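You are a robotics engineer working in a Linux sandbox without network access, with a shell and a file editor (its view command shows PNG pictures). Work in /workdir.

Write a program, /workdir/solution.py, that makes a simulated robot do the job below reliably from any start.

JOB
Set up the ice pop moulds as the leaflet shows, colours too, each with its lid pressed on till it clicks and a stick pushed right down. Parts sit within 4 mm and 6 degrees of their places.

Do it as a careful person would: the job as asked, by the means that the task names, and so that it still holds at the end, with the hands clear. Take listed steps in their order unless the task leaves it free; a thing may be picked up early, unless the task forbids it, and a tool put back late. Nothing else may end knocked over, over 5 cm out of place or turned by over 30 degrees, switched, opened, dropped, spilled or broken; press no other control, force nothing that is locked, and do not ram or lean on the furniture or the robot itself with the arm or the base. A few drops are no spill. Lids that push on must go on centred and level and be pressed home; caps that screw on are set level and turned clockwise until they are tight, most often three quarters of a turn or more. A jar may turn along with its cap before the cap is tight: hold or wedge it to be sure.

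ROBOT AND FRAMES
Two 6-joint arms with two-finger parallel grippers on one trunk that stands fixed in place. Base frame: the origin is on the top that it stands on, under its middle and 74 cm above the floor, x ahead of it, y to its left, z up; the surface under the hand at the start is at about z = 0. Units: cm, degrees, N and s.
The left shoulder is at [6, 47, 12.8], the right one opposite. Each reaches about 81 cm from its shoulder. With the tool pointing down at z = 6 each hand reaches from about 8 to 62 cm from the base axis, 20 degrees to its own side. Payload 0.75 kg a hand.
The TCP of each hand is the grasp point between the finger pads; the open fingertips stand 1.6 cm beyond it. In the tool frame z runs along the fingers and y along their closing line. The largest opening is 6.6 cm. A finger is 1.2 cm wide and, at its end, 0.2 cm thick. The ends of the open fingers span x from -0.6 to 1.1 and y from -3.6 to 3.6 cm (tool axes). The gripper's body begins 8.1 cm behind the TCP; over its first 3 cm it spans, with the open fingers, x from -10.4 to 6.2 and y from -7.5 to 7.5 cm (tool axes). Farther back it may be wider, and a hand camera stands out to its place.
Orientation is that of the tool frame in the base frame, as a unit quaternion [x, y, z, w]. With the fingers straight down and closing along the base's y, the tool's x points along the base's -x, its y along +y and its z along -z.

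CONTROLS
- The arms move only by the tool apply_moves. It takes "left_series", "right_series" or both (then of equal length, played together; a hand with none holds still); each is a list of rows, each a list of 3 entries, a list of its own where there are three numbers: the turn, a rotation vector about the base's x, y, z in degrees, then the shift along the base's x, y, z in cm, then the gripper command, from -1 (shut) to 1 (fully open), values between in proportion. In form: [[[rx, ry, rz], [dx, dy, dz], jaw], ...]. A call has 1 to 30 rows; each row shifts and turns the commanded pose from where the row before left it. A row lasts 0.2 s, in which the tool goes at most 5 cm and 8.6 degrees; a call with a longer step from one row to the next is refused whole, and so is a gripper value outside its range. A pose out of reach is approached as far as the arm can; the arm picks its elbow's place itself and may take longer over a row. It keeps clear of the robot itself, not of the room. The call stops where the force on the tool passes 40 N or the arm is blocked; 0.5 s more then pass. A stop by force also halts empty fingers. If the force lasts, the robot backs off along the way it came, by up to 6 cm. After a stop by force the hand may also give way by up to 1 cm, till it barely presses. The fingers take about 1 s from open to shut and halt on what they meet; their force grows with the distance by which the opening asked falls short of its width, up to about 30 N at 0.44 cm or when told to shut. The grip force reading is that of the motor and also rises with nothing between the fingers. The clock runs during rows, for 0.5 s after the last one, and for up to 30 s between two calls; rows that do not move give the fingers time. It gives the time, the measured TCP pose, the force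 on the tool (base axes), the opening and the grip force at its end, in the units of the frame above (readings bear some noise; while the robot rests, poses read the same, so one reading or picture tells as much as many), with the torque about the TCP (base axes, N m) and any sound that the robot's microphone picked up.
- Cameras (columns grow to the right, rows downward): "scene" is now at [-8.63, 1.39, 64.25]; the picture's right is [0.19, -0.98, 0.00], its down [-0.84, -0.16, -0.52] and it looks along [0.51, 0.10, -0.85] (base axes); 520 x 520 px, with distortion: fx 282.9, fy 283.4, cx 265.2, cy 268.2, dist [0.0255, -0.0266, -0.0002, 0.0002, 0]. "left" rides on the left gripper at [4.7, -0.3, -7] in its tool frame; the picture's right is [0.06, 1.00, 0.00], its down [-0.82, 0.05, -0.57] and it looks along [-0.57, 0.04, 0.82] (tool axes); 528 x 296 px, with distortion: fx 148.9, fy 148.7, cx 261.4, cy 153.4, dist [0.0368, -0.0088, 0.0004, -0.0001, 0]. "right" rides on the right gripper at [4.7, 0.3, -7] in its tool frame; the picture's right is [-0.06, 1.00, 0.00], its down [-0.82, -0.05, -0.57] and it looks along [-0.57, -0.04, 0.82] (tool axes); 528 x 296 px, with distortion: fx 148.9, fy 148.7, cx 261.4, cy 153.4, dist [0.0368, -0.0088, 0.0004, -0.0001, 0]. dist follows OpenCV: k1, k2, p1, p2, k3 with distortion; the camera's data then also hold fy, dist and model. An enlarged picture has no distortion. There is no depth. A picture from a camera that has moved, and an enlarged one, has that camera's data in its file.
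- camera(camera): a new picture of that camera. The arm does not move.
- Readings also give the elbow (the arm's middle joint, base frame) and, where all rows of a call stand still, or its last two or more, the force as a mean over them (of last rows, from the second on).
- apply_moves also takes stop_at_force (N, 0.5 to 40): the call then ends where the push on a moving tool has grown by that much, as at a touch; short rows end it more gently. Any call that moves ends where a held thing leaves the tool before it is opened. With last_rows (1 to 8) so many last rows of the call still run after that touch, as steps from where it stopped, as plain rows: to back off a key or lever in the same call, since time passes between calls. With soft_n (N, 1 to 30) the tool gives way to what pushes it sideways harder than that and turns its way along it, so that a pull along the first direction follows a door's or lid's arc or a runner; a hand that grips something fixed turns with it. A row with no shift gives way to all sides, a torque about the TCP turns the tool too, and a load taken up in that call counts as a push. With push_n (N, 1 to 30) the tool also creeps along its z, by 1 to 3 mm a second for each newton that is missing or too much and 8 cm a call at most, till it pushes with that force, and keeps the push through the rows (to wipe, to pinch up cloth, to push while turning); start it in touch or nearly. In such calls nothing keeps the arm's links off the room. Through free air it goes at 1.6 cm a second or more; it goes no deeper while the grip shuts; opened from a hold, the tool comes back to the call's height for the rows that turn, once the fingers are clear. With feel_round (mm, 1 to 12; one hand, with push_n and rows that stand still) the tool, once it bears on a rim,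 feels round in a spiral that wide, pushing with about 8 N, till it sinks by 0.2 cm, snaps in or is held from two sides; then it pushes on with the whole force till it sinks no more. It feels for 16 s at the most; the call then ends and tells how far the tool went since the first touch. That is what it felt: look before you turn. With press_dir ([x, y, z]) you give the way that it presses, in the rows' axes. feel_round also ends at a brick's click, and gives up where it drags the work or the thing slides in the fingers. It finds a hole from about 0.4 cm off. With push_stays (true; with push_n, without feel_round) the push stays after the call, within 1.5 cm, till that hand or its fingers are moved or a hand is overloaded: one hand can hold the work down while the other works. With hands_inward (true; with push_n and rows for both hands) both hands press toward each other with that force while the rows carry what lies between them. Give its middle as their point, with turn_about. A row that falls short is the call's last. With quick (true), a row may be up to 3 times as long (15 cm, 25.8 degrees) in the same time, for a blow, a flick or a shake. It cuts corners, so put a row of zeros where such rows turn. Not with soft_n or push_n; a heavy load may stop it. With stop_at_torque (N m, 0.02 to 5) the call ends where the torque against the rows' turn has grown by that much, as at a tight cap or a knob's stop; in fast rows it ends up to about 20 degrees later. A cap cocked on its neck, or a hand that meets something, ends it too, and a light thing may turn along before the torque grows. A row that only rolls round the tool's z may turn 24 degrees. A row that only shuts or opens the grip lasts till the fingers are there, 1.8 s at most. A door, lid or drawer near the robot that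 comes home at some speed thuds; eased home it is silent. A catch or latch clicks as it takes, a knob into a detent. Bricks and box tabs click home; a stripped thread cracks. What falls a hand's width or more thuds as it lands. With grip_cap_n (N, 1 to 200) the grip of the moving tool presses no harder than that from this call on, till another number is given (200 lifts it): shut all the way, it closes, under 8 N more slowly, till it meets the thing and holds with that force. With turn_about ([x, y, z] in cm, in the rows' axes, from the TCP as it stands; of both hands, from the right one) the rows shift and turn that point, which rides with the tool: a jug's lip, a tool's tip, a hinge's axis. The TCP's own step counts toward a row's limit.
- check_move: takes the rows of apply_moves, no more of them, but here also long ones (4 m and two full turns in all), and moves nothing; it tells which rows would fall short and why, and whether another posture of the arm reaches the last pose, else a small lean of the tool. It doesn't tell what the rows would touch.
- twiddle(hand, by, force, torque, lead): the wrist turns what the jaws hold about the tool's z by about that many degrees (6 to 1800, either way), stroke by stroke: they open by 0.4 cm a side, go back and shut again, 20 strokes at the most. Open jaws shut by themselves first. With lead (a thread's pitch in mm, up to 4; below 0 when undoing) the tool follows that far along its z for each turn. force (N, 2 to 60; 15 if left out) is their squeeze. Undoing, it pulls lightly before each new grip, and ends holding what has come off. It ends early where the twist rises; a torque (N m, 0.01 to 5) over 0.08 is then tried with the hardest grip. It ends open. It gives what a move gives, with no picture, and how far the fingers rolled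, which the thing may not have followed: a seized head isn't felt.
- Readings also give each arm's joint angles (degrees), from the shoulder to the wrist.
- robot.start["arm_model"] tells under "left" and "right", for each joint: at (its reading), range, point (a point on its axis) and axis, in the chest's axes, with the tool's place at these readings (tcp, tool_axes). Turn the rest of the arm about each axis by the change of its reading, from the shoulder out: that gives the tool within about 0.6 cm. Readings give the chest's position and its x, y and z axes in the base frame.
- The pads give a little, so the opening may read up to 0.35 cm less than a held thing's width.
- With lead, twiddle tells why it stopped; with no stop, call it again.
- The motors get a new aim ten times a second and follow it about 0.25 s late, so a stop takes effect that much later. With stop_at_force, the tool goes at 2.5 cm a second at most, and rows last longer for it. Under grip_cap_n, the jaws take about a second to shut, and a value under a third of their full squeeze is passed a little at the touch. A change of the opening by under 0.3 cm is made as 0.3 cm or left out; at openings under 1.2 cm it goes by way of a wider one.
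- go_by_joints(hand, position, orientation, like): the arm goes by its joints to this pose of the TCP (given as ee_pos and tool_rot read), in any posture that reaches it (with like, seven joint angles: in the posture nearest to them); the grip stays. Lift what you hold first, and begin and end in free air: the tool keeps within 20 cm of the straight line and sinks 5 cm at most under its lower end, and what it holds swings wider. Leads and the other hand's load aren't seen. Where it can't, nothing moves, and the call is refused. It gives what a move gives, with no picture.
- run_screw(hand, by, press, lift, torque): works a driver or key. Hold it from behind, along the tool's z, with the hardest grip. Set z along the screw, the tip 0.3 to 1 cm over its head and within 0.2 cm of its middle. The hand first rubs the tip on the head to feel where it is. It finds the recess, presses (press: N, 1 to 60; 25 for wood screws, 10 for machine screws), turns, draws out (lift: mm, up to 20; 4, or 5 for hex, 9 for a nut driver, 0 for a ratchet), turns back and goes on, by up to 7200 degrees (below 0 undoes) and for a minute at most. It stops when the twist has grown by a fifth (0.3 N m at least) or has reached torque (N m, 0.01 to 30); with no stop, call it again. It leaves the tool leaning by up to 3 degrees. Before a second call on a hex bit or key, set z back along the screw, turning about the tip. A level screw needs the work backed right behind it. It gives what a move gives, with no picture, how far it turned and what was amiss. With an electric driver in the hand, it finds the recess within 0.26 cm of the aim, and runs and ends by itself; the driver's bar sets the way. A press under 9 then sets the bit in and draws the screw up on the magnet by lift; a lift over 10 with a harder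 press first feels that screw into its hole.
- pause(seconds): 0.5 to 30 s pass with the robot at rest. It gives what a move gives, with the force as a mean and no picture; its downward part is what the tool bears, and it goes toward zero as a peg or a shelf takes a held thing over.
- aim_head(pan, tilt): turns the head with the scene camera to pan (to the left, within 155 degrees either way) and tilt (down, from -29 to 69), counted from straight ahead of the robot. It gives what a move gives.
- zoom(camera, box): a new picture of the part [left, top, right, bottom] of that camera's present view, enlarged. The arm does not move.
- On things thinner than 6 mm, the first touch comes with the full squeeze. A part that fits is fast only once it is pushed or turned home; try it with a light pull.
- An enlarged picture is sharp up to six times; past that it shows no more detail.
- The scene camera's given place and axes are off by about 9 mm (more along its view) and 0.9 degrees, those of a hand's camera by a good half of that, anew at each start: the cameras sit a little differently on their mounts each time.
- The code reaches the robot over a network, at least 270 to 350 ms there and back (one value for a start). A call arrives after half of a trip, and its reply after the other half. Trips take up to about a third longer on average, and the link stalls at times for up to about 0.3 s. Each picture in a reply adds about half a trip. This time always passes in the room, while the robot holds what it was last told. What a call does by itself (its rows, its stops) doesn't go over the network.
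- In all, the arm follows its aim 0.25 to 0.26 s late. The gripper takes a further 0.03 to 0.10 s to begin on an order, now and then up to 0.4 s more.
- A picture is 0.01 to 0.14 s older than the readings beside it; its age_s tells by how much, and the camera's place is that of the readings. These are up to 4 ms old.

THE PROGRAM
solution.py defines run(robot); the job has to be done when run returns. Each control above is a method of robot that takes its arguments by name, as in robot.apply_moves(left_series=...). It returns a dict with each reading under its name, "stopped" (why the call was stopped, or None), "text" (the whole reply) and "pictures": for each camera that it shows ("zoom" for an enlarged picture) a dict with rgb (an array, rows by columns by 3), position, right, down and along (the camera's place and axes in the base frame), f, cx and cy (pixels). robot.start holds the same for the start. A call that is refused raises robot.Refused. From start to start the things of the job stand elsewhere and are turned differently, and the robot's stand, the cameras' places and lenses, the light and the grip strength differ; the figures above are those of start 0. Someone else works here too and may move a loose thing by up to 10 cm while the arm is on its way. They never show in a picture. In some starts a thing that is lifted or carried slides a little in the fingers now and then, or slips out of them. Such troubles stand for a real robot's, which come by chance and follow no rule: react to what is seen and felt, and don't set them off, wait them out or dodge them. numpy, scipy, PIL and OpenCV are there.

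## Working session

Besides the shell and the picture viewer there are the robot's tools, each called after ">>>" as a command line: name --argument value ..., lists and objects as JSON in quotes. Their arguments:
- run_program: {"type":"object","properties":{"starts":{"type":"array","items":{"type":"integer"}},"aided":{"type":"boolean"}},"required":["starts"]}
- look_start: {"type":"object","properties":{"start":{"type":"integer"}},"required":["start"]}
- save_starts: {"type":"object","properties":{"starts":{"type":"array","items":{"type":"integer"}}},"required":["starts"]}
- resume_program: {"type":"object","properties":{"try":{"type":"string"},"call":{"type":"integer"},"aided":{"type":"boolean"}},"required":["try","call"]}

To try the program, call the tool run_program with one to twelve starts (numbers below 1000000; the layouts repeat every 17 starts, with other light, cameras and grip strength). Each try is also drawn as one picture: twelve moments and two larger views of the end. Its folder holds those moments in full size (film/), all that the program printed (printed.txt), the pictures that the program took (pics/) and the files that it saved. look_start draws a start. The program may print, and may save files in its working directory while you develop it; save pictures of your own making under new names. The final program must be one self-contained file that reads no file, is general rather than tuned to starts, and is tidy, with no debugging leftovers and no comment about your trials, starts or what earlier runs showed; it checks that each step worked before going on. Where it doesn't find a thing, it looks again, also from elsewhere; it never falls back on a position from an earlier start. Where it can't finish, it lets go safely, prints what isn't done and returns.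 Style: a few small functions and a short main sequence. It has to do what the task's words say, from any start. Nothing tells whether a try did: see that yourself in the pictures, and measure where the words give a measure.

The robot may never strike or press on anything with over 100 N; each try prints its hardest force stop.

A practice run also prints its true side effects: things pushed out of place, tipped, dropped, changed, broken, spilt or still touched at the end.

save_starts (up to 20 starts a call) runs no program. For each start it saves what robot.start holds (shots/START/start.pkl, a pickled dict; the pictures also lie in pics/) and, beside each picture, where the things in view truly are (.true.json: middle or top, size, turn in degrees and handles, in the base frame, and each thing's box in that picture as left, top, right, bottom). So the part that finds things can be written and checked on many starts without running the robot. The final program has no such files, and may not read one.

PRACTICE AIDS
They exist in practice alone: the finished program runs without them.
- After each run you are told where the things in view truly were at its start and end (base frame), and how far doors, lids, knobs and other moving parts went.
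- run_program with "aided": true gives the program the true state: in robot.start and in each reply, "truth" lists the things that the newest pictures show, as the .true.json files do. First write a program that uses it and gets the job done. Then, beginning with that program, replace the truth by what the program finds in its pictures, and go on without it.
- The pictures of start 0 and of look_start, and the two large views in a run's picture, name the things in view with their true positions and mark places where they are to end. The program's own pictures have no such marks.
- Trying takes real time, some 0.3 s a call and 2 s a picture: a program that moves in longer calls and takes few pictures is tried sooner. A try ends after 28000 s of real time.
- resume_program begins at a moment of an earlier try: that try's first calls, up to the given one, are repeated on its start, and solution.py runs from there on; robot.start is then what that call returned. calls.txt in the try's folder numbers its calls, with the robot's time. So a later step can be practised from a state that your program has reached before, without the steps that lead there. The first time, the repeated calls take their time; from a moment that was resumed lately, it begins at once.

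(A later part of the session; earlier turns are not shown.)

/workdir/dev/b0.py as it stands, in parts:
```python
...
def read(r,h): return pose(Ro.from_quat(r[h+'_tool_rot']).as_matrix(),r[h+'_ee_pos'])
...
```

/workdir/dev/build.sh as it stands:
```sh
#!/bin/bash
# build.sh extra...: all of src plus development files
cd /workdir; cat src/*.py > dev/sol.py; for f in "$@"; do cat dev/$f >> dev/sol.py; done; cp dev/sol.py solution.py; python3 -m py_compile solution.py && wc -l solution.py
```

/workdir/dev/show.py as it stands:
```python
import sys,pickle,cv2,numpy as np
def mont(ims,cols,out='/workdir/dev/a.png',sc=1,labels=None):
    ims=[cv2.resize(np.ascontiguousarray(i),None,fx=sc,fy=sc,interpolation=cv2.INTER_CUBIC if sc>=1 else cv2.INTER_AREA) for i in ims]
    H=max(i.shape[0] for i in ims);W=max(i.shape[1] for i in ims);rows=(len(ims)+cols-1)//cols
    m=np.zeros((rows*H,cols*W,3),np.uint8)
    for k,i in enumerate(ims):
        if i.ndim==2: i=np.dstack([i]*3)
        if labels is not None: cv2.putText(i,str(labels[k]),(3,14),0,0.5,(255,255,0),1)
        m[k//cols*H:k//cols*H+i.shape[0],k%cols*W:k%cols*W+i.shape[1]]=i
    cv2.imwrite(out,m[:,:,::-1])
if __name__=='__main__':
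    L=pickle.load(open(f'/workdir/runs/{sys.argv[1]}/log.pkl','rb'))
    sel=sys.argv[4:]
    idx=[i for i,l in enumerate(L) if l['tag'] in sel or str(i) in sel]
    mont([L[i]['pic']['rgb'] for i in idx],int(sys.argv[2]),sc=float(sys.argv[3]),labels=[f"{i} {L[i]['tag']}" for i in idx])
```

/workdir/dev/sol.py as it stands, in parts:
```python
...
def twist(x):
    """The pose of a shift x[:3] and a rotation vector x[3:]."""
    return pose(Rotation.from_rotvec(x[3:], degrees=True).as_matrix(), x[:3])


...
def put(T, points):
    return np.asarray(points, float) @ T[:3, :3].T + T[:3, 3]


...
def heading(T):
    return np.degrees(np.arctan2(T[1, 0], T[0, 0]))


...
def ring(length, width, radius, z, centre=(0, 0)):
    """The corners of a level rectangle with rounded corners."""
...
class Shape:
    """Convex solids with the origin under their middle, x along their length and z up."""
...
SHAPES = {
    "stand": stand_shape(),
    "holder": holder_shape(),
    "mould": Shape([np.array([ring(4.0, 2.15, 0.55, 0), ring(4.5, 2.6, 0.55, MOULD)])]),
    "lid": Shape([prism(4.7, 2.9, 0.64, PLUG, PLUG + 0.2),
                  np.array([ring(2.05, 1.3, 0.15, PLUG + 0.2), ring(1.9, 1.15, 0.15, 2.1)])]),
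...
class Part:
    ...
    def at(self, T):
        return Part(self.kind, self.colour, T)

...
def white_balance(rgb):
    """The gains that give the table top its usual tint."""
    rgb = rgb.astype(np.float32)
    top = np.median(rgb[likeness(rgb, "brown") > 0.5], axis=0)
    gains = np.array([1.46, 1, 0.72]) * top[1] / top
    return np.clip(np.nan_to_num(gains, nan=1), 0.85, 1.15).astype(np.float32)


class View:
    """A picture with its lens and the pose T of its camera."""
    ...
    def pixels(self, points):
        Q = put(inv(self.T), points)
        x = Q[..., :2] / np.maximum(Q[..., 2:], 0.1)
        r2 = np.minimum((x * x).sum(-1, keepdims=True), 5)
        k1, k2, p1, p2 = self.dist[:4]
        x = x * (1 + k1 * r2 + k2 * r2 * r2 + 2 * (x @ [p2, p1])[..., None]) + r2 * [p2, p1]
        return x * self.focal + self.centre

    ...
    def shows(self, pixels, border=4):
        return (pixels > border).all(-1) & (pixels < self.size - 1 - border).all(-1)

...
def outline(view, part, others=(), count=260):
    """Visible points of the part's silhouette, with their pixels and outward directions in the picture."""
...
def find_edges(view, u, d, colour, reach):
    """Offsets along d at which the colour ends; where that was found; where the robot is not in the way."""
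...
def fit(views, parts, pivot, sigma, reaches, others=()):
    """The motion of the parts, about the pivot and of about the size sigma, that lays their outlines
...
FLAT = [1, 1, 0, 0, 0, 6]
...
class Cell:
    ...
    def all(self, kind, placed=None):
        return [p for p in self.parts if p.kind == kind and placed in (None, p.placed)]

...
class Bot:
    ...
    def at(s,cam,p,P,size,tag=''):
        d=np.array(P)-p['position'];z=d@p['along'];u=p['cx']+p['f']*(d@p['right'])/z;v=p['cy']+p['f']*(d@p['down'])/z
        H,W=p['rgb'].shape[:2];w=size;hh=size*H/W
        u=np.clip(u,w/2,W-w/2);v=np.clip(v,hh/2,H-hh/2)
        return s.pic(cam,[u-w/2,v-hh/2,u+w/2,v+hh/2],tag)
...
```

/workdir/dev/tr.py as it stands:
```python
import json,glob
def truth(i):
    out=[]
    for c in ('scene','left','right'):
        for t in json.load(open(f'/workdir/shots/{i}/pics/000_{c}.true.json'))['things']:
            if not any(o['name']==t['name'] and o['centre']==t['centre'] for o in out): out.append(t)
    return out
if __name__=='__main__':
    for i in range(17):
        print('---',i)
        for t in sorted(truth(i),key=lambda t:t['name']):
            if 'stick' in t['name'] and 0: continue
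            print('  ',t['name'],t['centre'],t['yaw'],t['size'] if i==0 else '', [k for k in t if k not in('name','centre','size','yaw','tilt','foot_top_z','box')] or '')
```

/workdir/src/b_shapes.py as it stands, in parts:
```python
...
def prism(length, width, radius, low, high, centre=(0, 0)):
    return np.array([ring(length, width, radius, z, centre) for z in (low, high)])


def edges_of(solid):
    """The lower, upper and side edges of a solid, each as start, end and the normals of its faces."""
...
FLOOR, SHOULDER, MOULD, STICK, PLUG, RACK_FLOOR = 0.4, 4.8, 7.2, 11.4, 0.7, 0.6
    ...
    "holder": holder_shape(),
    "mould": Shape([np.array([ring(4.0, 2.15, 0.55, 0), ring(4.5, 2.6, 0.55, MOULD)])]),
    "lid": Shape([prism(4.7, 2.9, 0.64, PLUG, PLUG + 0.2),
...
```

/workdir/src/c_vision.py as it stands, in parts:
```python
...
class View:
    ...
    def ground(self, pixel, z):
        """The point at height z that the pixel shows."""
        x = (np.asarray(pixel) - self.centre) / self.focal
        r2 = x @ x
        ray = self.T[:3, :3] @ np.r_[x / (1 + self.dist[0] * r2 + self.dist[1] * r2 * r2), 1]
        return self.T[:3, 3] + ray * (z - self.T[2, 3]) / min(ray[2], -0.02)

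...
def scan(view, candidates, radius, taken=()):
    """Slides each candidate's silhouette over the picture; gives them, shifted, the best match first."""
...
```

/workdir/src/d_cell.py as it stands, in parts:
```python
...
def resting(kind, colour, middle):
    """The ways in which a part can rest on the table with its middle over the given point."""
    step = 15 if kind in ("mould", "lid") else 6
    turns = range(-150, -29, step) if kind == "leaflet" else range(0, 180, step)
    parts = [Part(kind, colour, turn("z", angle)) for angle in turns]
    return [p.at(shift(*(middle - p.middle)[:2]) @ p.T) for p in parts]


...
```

View /workdir/dev/a.png

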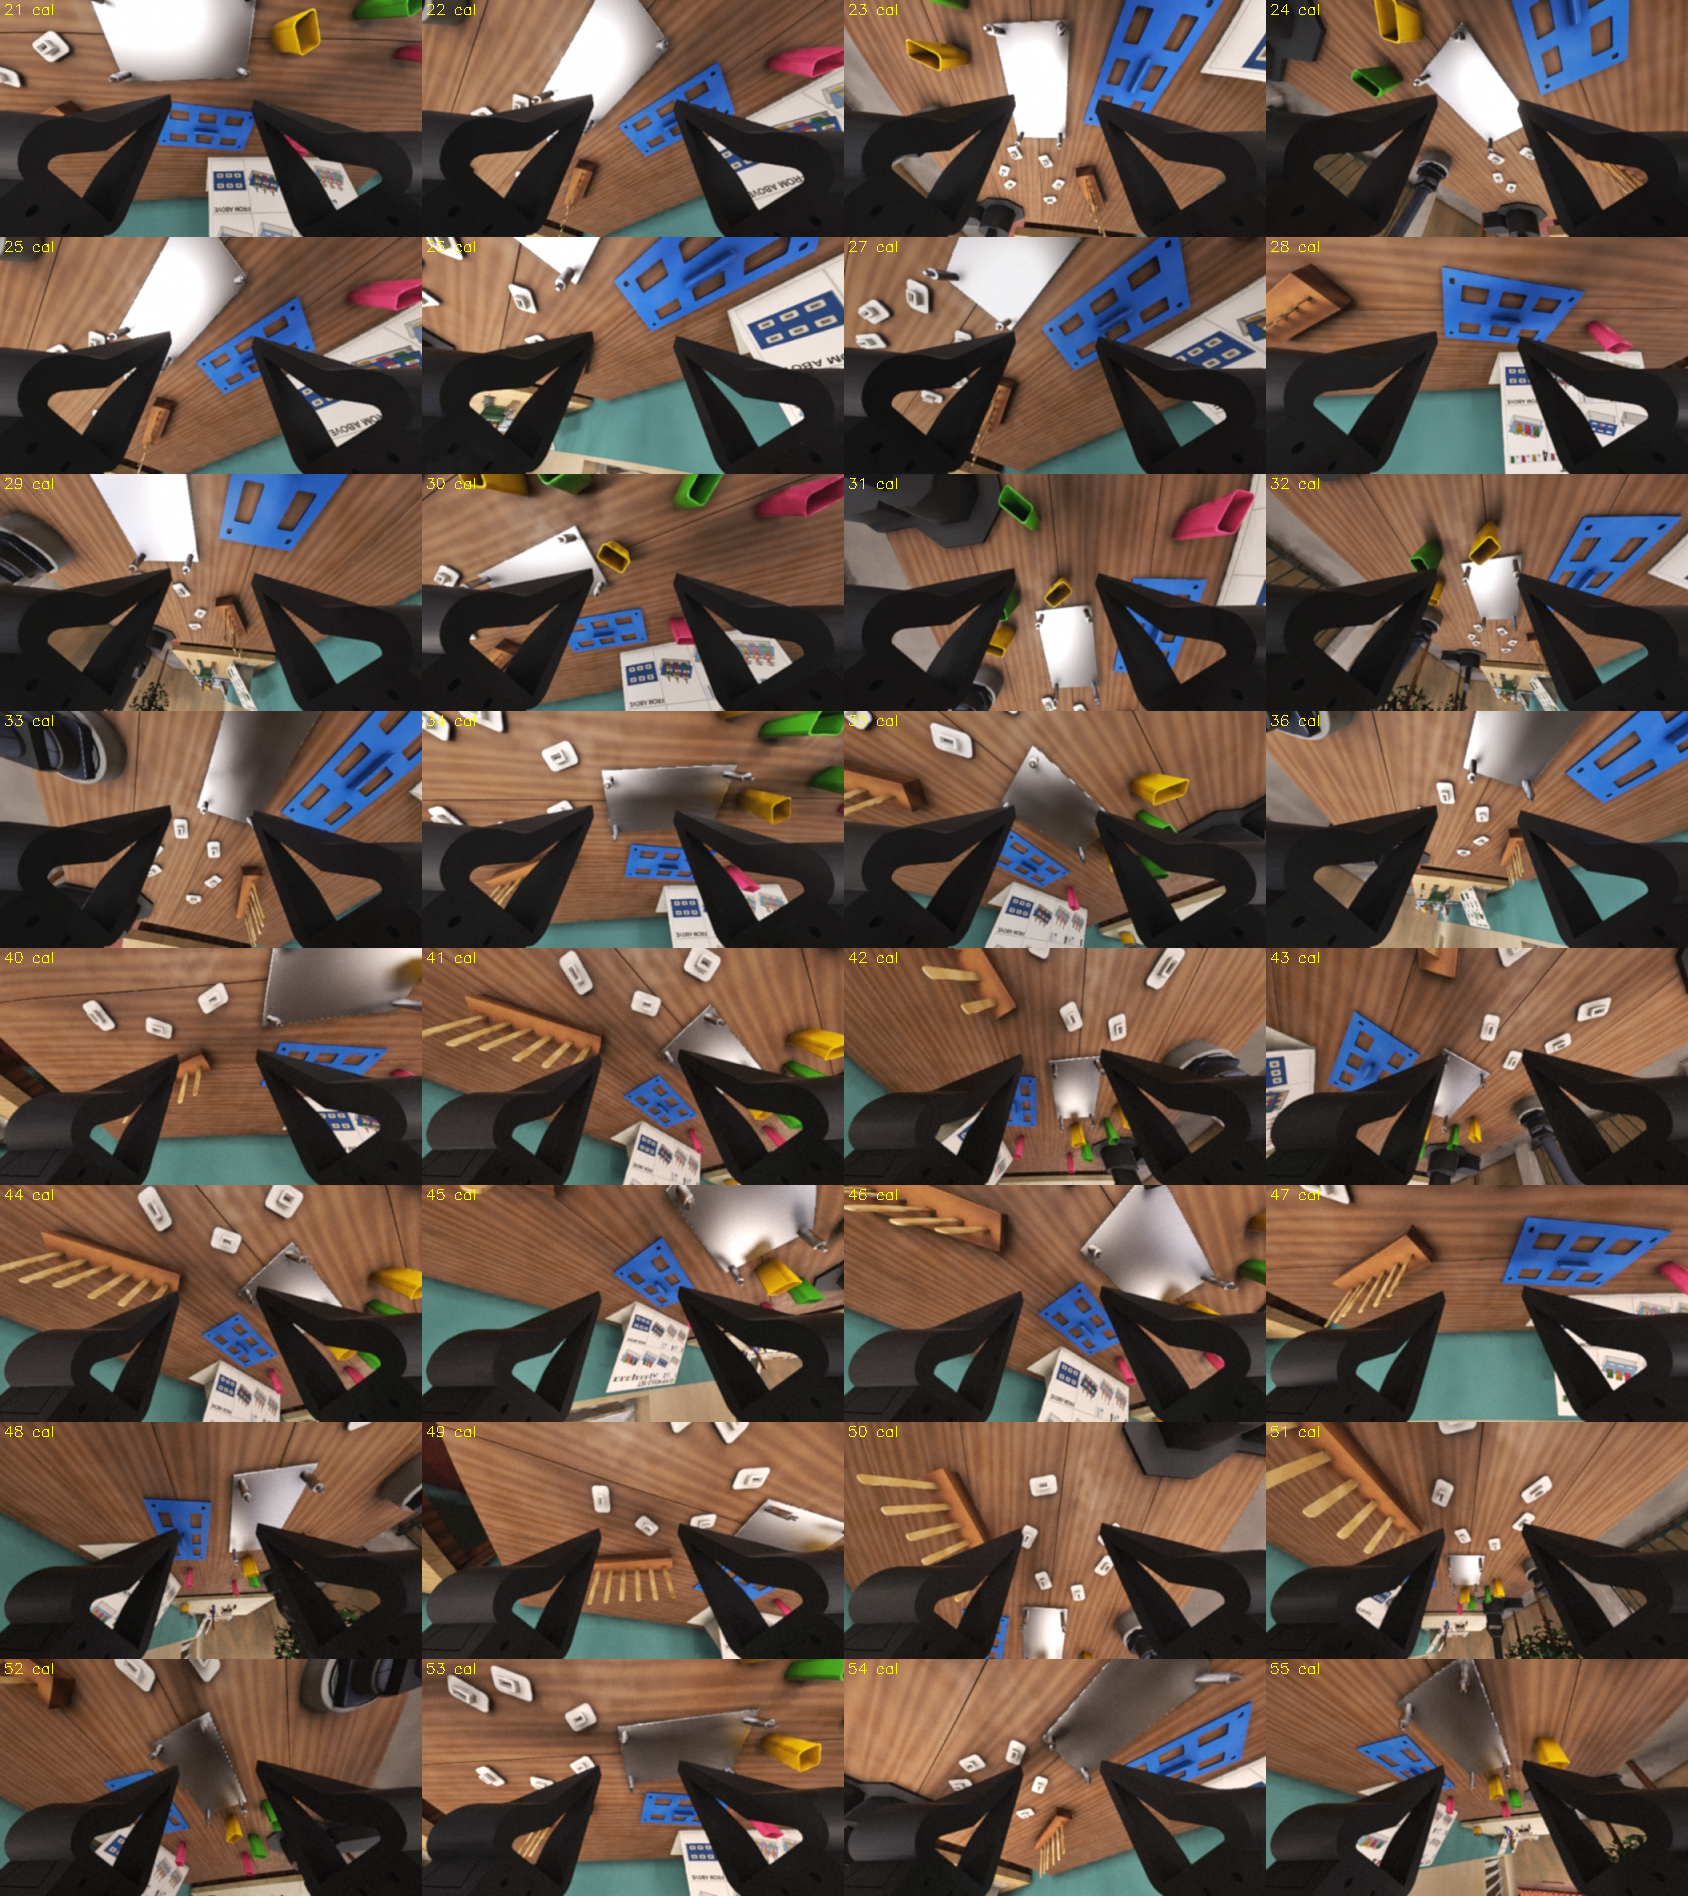

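```bash
cd /workdir; python3 - <<'E'
import pickle
for s in (0,6,13,15):
    L=pickle.load(open(f'runs/008_start{s}/log.pkl','rb'))
    print(s,[(i,l['box']) for i,l in enumerate(L) if l['tag']=='survey'])
E
python3 dev/show.py 008_start0 6 0.55 survey
```

```text
0 [(0, None), (1, [203, 179, 310, 285]), (2, [73, 27, 255, 209]), (3, [206, 361, 365, 520]), (4, [197, 231, 318, 352]), (5, [49, 201, 136, 288]), (6, [142, 155, 229, 242]), (7, [134, 264, 221, 351]), (8, [86, 229, 172, 316]), (9, [144, 223, 230, 310]), (10, [166, 284, 253, 370]), (11, [351, 181, 450, 280]), (12, [239, 121, 325, 208]), (13, [68, 95, 154, 182]), (14, [356, 314, 443, 400]), (15, [284, 282, 370, 369]), (16, [297, 250, 384, 336]), (17, [322, 310, 408, 397]), (18, [342, 242, 429, 329]), (19, [386, 259, 473, 346]), (20, [223, 128, 310, 215])]
6 [(0, None), (1, [265, 170, 365, 270]), (2, [106, 57, 279, 230]), (3, [219, 365, 374, 520]), (4, [203, 223, 315, 334]), (5, [41, 202, 128, 288]), (6, [115, 181, 202, 268]), (7, [138, 183, 225, 270]), (8, [144, 174, 231, 260]), (9, [167, 176, 254, 263]), (10, [127, 211, 213, 298]), (11, [351, 184, 444, 276]), (12, [287, 309, 374, 396]), (13, [308, 291, 395, 378]), (14, [369, 254, 455, 340]), (15, [297, 252, 384, 338]), (16, [334, 224, 420, 311]), (17, [394, 270, 481, 357])]
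13 [(0, None), (1, [224, 149, 329, 254]), (2, [0, 43, 219, 262]), (3, [219, 216, 520, 517]), (4, [100, 114, 399, 414]), (5, [194, 214, 315, 335]), (6, [93, 304, 180, 391]), (7, [69, 207, 156, 293]), (8, [166, 163, 253, 250]), (9, [104, 272, 191, 358]), (10, [112, 205, 199, 292]), (11, [161, 298, 247, 385]), (12, [330, 267, 417, 354]), (13, [276, 289, 363, 376]), (14, [366, 267, 453, 354]), (15, [299, 221, 386, 308]), (16, [387, 221, 474, 308]), (17, [278, 230, 365, 316])]
15 [(0, None), (1, [221, 146, 322, 248]), (2, [49, 3, 242, 196]), (3, [190, 212, 307, 329]), (4, [69, 168, 156, 255]), (5, [71, 181, 157, 268]), (6, [124, 147, 210, 233]), (7, [124, 187, 210, 274]), (8, [150, 197, 236, 283]), (9, [159, 148, 245, 235]), (10, [283, 208, 370, 295]), (11, [331, 193, 418, 280]), (12, [368, 280, 455, 367]), (13, [268, 230, 355, 317]), (14, [280, 183, 367, 269]), (15, [368, 190, 455, 277]), (16, [171, 110, 258, 197])]
```

View /workdir/dev/a.png

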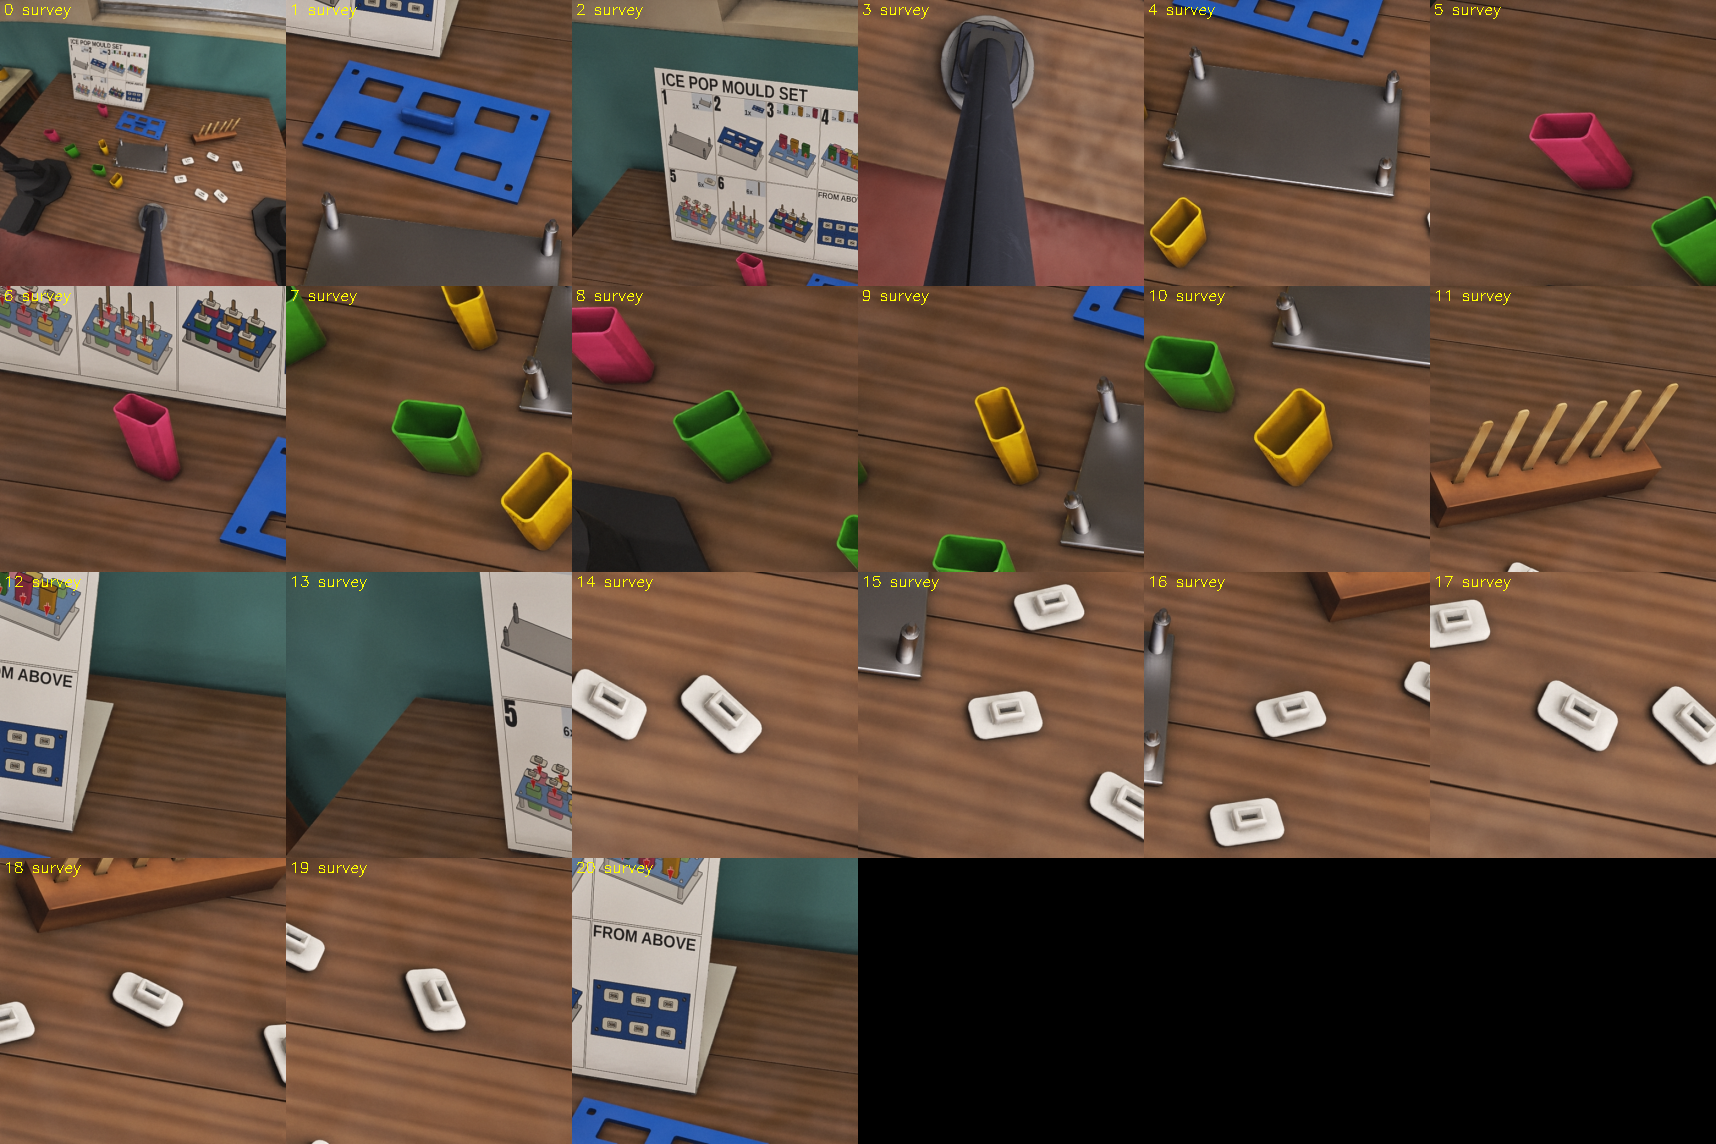

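```bash
cd /workdir; cat >> dev/dbg.py <<'E'
def draw_fit(view, parts, others=(), sc=1, reach=5, im=None):
    if im is None: im = cv2.resize(np.clip(view.rgb,0,255).astype(np.uint8), None, fx=sc, fy=sc, interpolation=cv2.INTER_CUBIC)
    def dot(p,c): cv2.circle(im, (int(round(((p[0]+.5)*sc-.5)*16)), int(round(((p[1]+.5)*sc-.5)*16))), 14, c, -1, cv2.LINE_AA, 4)
    for p in parts:
        P,u,d=outline(view,p,others,140)
        if not len(P): continue
        o,f,fr=find_edges(view,u,d,p.colour,reach)
        for i in range(len(u)):
            dot(u[i],(0,255,255) if f[i] and abs(o[i])<1.2 else (255,255,0) if f[i] else (255,0,255) if fr[i] else (90,90,90))
            if f[i] and abs(o[i])>=1.2: dot(u[i]+d[i]*o[i],(255,0,0))
    return im
def crop(im,view,parts,sc,size):
    u=np.concatenate([view.pixels(put(p.T,p.shape.corners)) for p in parts]); c=(u.min(0)+u.max(0))/2*sc
    return cv2.getRectSubPix(im,(size,size),(float(c[0]),float(c[1])))
E
dev/build.sh dbg.py; cat > dev/s1.py <<'E'
import sys; sys.path.insert(0,'/workdir/dev')
from sol import *
from show import mont
from tr import truth
L=pickle.load(open('/workdir/runs/008_start0/log.pkl','rb'))
parts=[Part(*p) for p in pickle.load(open('/workdir/runs/008_start0/parts.pkl','rb'))]
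g=white_balance(L[0]['pic']['rgb']); whole=View(L[0]['pic'],g); whole.T=whole.T@twist(np.array([-0.24,0.83,0.24,0.52,0.19,-0.11]))
ims=[]
for i,p in zip((5,6,7,8,9,10),parts[3:9]):
    v=View(L[i]['pic'],g); v.T=whole.T
    im=draw_fit(v,[p],parts,2); ims.append(crop(im,v,[p],2,480))
mont(ims,3)
E
python3 dev/s1.py
```

```text
471 solution.py
```

View /workdir/dev/a.png

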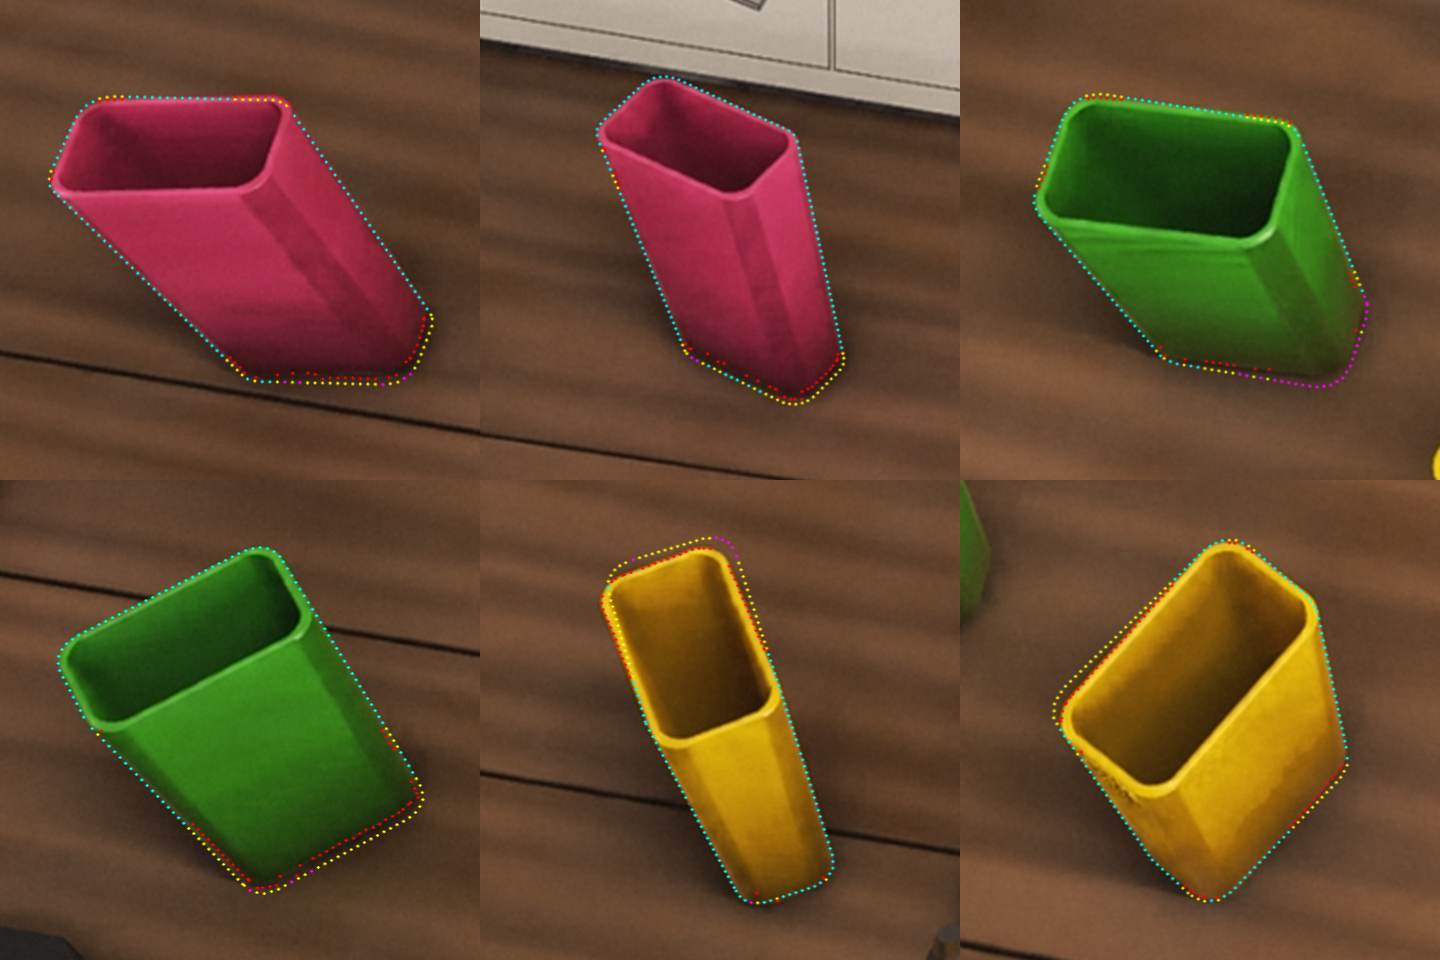

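```bash
cd /workdir; cat > dev/dimfit.py <<'E'
import sys; sys.path.insert(0,'/workdir/dev')
from sol import *
import sol
from show import mont
from tr import truth
def load(s,run='008'):
    L=pickle.load(open(f'/workdir/runs/{run}_start{s}/log.pkl','rb'))
    parts=[Part(*p) for p in pickle.load(open(f'/workdir/runs/{run}_start{s}/parts.pkl','rb'))]
    g=white_balance(L[0]['pic']['rgb']); whole=View(L[0]['pic'],g)
    e=[float(x) for x in open(f'/workdir/runs/{run}_start{s}/printed.txt').readline().split('[')[1].split(']')[0].split()]
    whole.T=whole.T@twist(np.array(e))
    zs=[]
    for l in L:
        if l['tag']=='survey' and l['box']:
            v=View(l['pic'],g); v.T=whole.T; zs.append(v)
    return L,parts,whole,zs
def bestview(zs,p):
    c=[v for v in zs if v.shows(v.pixels(put(p.T,p.shape.corners))).all()]
    return max(c,key=lambda v:v.focal[0]-.1*norm(v.pixels(p.middle)-260)) if c else None
def dimfit(kind,make,x0,items,sig=FLAT,iters=6,prior=.3):
    """items: (view,part,others)"""
    x=np.array(x0,float)
    for it in range(iters):
        SHAPES[kind]=make(x); H=np.eye(len(x))/prior**2; b=-(x-x0)/prior**2; sh=[]
        for k,(v,p,others) in enumerate(items):
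            p=p.at(p.T); m,s,c=fit([v],[p],p.T,sig,(7,4,3),others); p=p.at(m@p.T); items[k]=(v,p,others); sh.append(s)
            # points with their edge index and fraction
            P,u,d=outline(v,p,others); o,f,_=find_edges(v,u,d,p.colour,4); P,u,d,o=P[f],u[f],d[f],o[f]
            Q=put(inv(p.T),P); E=p.shape.edges; A,B=E[:,0],E[:,1]
            t=np.clip(((Q[:,None]-A)*(B-A)).sum(-1)/((B-A)**2).sum(-1),0,1); dist=norm(Q[:,None]-A-t[...,None]*(B-A),axis=-1); i=dist.argmin(1); t=t[np.arange(len(Q)),i][:,None]
            J=[]
            for j in range(len(x)):
                E2=make(x+1e-3*np.eye(len(x))[j]).edges; J.append(((v.pixels(put(p.T,E2[i,0]*(1-t)+E2[i,1]*t))-u)*d).sum(1)*1e3)
            for j in range(6):
                J.append(((v.pixels(put(p.T@twist(np.eye(6)[j]*1e-3),Q))-u)*d).sum(1)*1e3)
            J=np.array(J).T; w=1/(1+(o/1.5)**2)**2/4; n=len(x)
            M=J.T*w@J; M[n:,n:]+=np.diag((np.array(sig)+1e-4)**-2.); r=J.T*w@o
            K=M[:n,n:]@inv(M[n:,n:]); H+=M[:n,:n]-K@M[n:,:n]; b+=r[:n]-K@r[n:]
        x+=np.linalg.solve(H,b); print(x.round(3),np.mean(sh).round(3),np.min(sh).round(2))
    SHAPES[kind]=make(x); return x
E
cat > dev/s2.py <<'E'
from dimfit import *
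items=[]
for s in (0,6,13,15):
    L,parts,whole,zs=load(s)
    for p in parts:
        if p.kind=='mould' and bestview(zs,p): items.append((bestview(zs,p),p,[]))
def make(x):
    s=np.array([ring(x[0],x[1],x[2],0),ring(x[3],x[4],x[5],x[6])]); return Shape([s])
dimfit('mould',make,[4,2.15,.55,4.5,2.6,.55,7.2],items)
mont([crop(draw_fit(v,[p.at(p.T)],[],1.5),v,[p],1.5,330) for v,p,_ in items],6)
print([round(heading(p.T)) for v,p,_ in items])
E
cd dev; python3 s2.py
```

```text
[4.03 2.14 0.6  4.5  2.6  0.57 7.07] 0.707 0.56
[4.04 2.14 0.6  4.5  2.6  0.57 6.98] 0.755 0.6
[4.06 2.14 0.61 4.51 2.6  0.57 6.93] 0.863 0.67
[4.06 2.14 0.61 4.51 2.6  0.57 6.91] 0.901 0.69
[4.06 2.14 0.61 4.51 2.6  0.58 6.9 ] 0.909 0.7
[4.06 2.14 0.61 4.51 2.6  0.58 6.9 ] 0.91 0.69
[103, 71, 93, 136, 32, 154, 26, 125, 18, -10, 95, 122, 24, 129, 157, 119, -11, 98, 60, 156, 73, 119, 84]
```

View /workdir/dev/a.png

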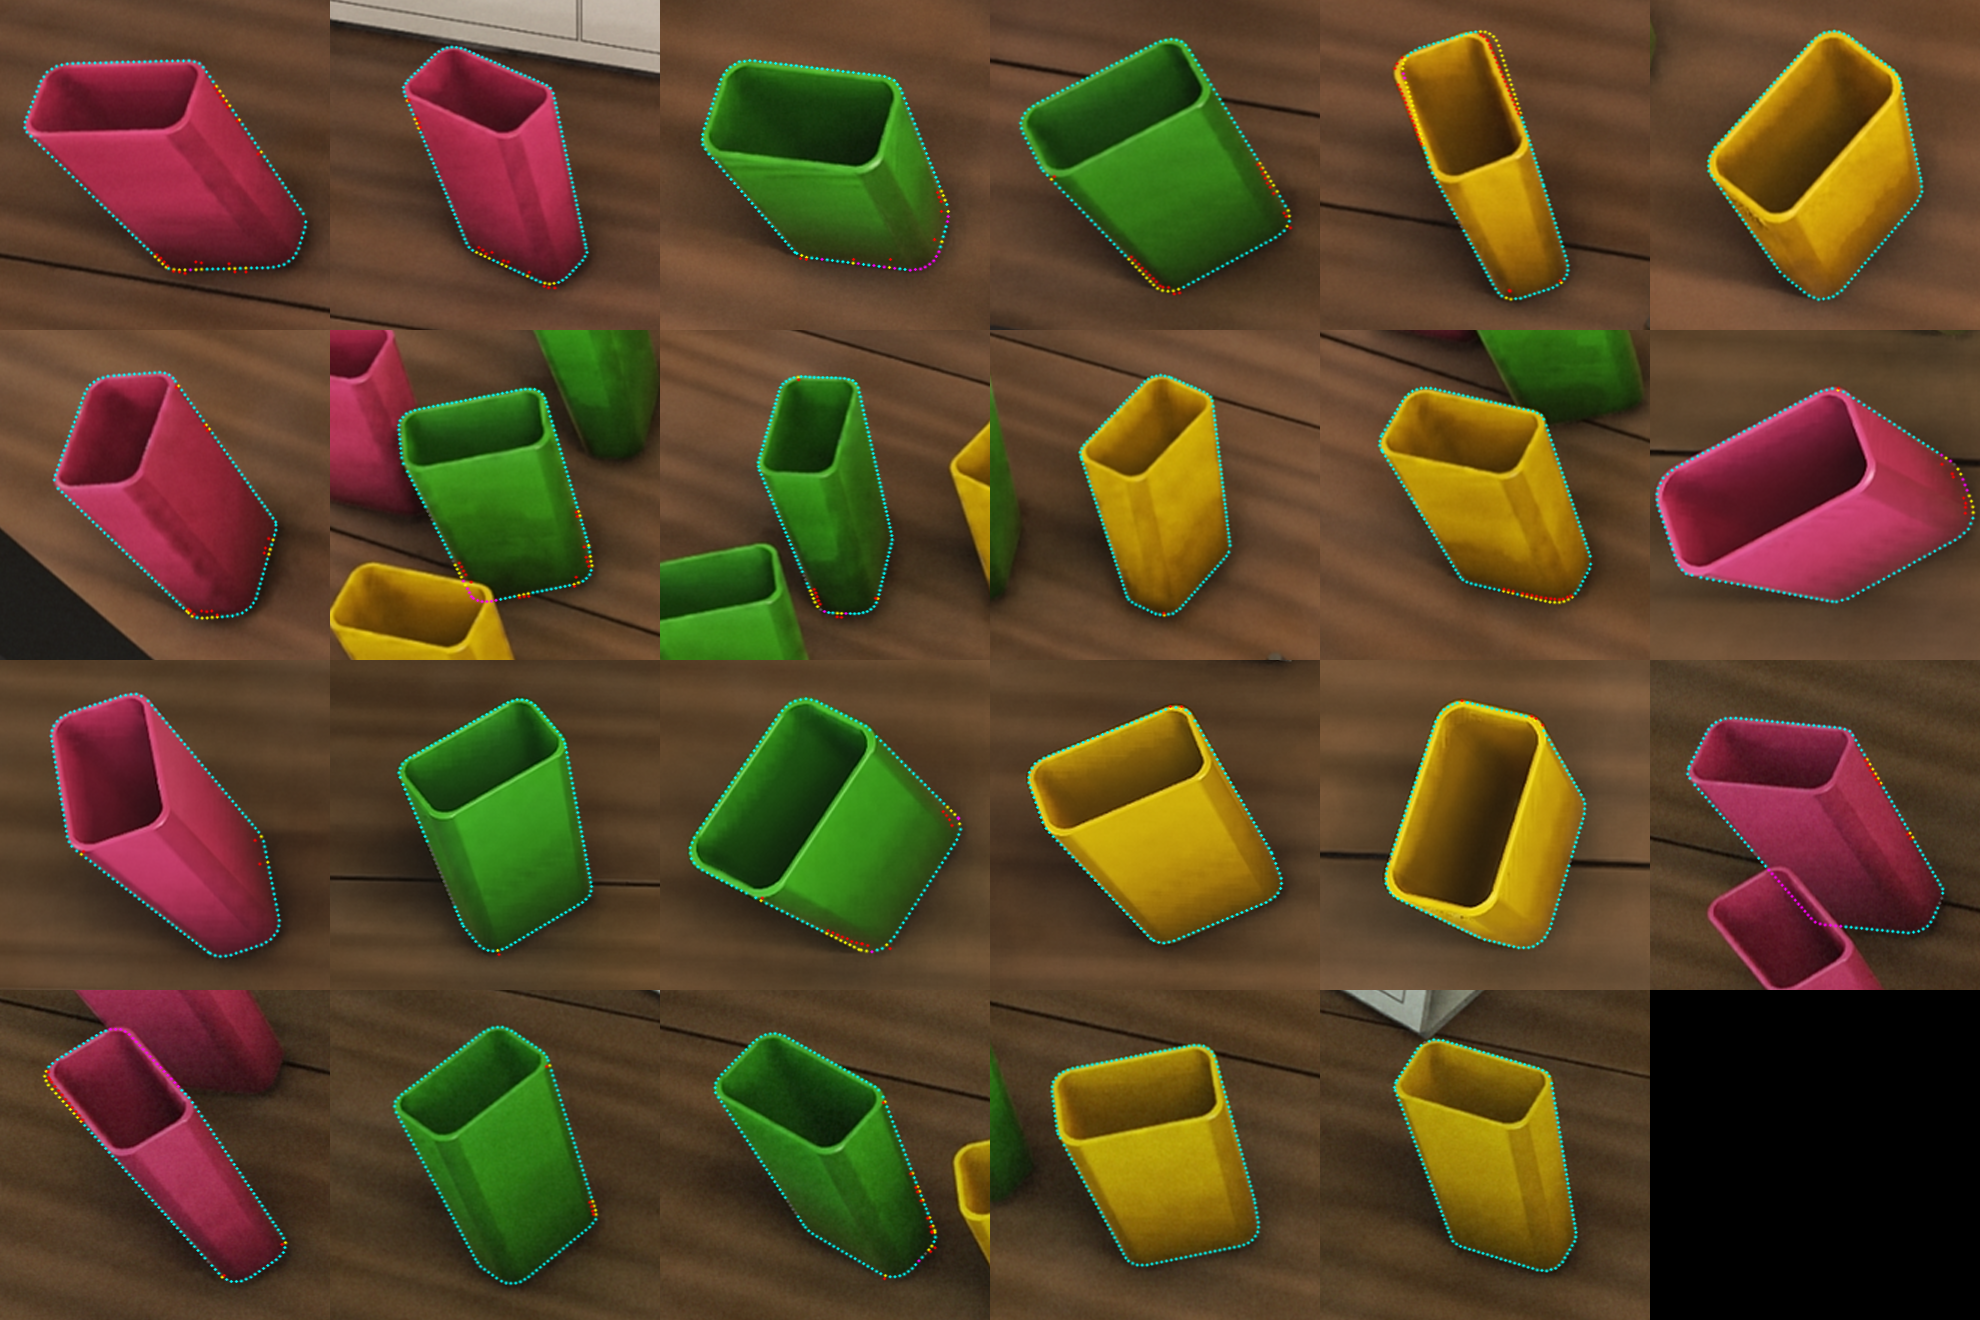

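```bash
cd /workdir; python3 - <<'E'
import re
s=open('src/b_shapes.py').read()
s=s.replace('ring(4.0, 2.15, 0.55, 0), ring(4.5, 2.6, 0.55, MOULD)','ring(4.04, 2.13, 0.6, 0.3), ring(4.5, 2.6, 0.58, MOULD)')
open('src/b_shapes.py','w').write(s)
E
dev/build.sh dbg.py; cat > dev/s3.py <<'E'
from dimfit import *
def make(x):
    fl=prism(x[0],x[1],x[2],x[3],x[4]); return Shape([fl,np.array([ring(2.05, 1.3, 0.15, 0.9), ring(1.9, 1.15, 0.15, 2.1)])],edges_of(fl))
x0=[4.7,2.9,.64,.7,.9]
SHAPES['lid']=make(x0)
items=[]
for s in (0,6,13,15):
    L,parts,whole,zs=load(s)
    for v in zs:
        if v.focal[0]<1500: continue
        gs=resting('lid','white',v.ground([260,260],1))
        g=scan(v,gs,30)[0]; m,sh,c=fit([v],[g],g.T,FLAT,(14,9,5,3,3))
        print(s,round(sh,2),c,(m@g.T)[:2,3],round(heading(m@g.T)))
        if sh>.5: items.append((v,g.at(m@g.T),[]))
dimfit('lid',make,x0,items)
mont([crop(draw_fit(v,[p.at(p.T)],[],1.7),v,[p],1.7,300) for v,p,_ in items],6)
E
cd dev; python3 s3.py
```

```text
471 solution.py
0 0.0 0 [29.3  58.59] 60
0 0.0 0 [51.92 36.4 ] 0
0 0.0 0 [13.39 25.56] 45
0 0.0 0 [19.94 42.61] 60
0 0.0 0 [24.31 29.16] 60
0 0.0 0 [ 9.96 18.1 ] 45
0 0.06 5 [71.26 12.5 ] 105
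0 0.03 2 [75.9  77.29] 150
0 0.67 81 [ 12.69 -24.94] 50
0 0.56 80 [16.8  -8.61] 108
0 0.6 78 [ 26.05 -11.43] 117
0 0.63 79 [ 12.01 -17.27] 68
0 0.59 62 [ 30.47 -22.38] 69
0 0.69 69 [ 27.67 -32.9 ] 15
0 0.18 16 [68.82 16.42] 89
6 0.0 0 [20.12 72.24] 75
6 0.0 0 [34.92 56.21] 60
6 0.0 0 [35.2  44.54] 45
6 0.0 0 [37.47 46.21] 60
6 0.0 0 [39.66 40.16] 45
6 0.0 0 [26.51 44.77] 60
6 0.0 0 [ 59.95 -17.42] 165
6 0.63 89 [13.33 -5.76] 73
6 0.6 78 [19.39 -9.71] 63
6 0.51 55 [ 35.23 -22.58] 75
6 0.67 76 [29.15 -5.  ] 76
6 0.46 52 [ 41.43 -12.82] 103
6 0.58 71 [ 32.51 -29.08] 163
13 0.0 0 [ 1.63 30.56] 60
13 0.0 0 [23.76 40.31] 45
13 0.0 0 [38.31 19.29] 30
13 0.0 0 [ 7.16 28.55] 60
13 0.0 0 [24.56 30.52] 45
13 0.0 0 [ 1.7  15.44] 45
13 0.68 76 [ 11.68 -24.45] 20
13 0.48 72 [  5.86 -11.54] 136
13 0.7 77 [ 11.82 -32.71] 30
13 0.61 67 [ 23.44 -18.24] 89
13 0.58 63 [ 24.32 -40.15] 138
13 0.5 64 [ 20.78 -12.84] 0
15 0.0 0 [29.6  59.02] 60
15 0.0 0 [23.99 52.23] 45
15 0.0 0 [38.87 45.32] 45
15 0.0 0 [25.55 38.78] 60
15 0.0 0 [24.26 32.04] 60
15 0.0 0 [41.42 35.6 ] 45
15 0.73 74 [32.22 -4.98] 105
15 0.84 68 [ 40.64 -17.09] 105
15 0.56 74 [ 17.85 -27.41] 161
15 0.52 62 [24.68 -2.03] 166
15 0.67 61 [40.54 -2.79] 1
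15 0.78 53 [ 44.15 -26.92] 5
15 0.04 4 [59.81 36.15] 120
[4.83 2.98 0.68 0.7  0.88] 0.633 0.5
[4.87 2.98 0.67 0.72 0.89] 0.942 0.78
[4.88 2.98 0.67 0.73 0.9 ] 0.991 0.8
[4.88 2.99 0.67 0.73 0.9 ] 0.991 0.8
[4.88 2.99 0.67 0.73 0.9 ] 0.991 0.8
[4.88 2.99 0.67 0.73 0.9 ] 0.991 0.8
```

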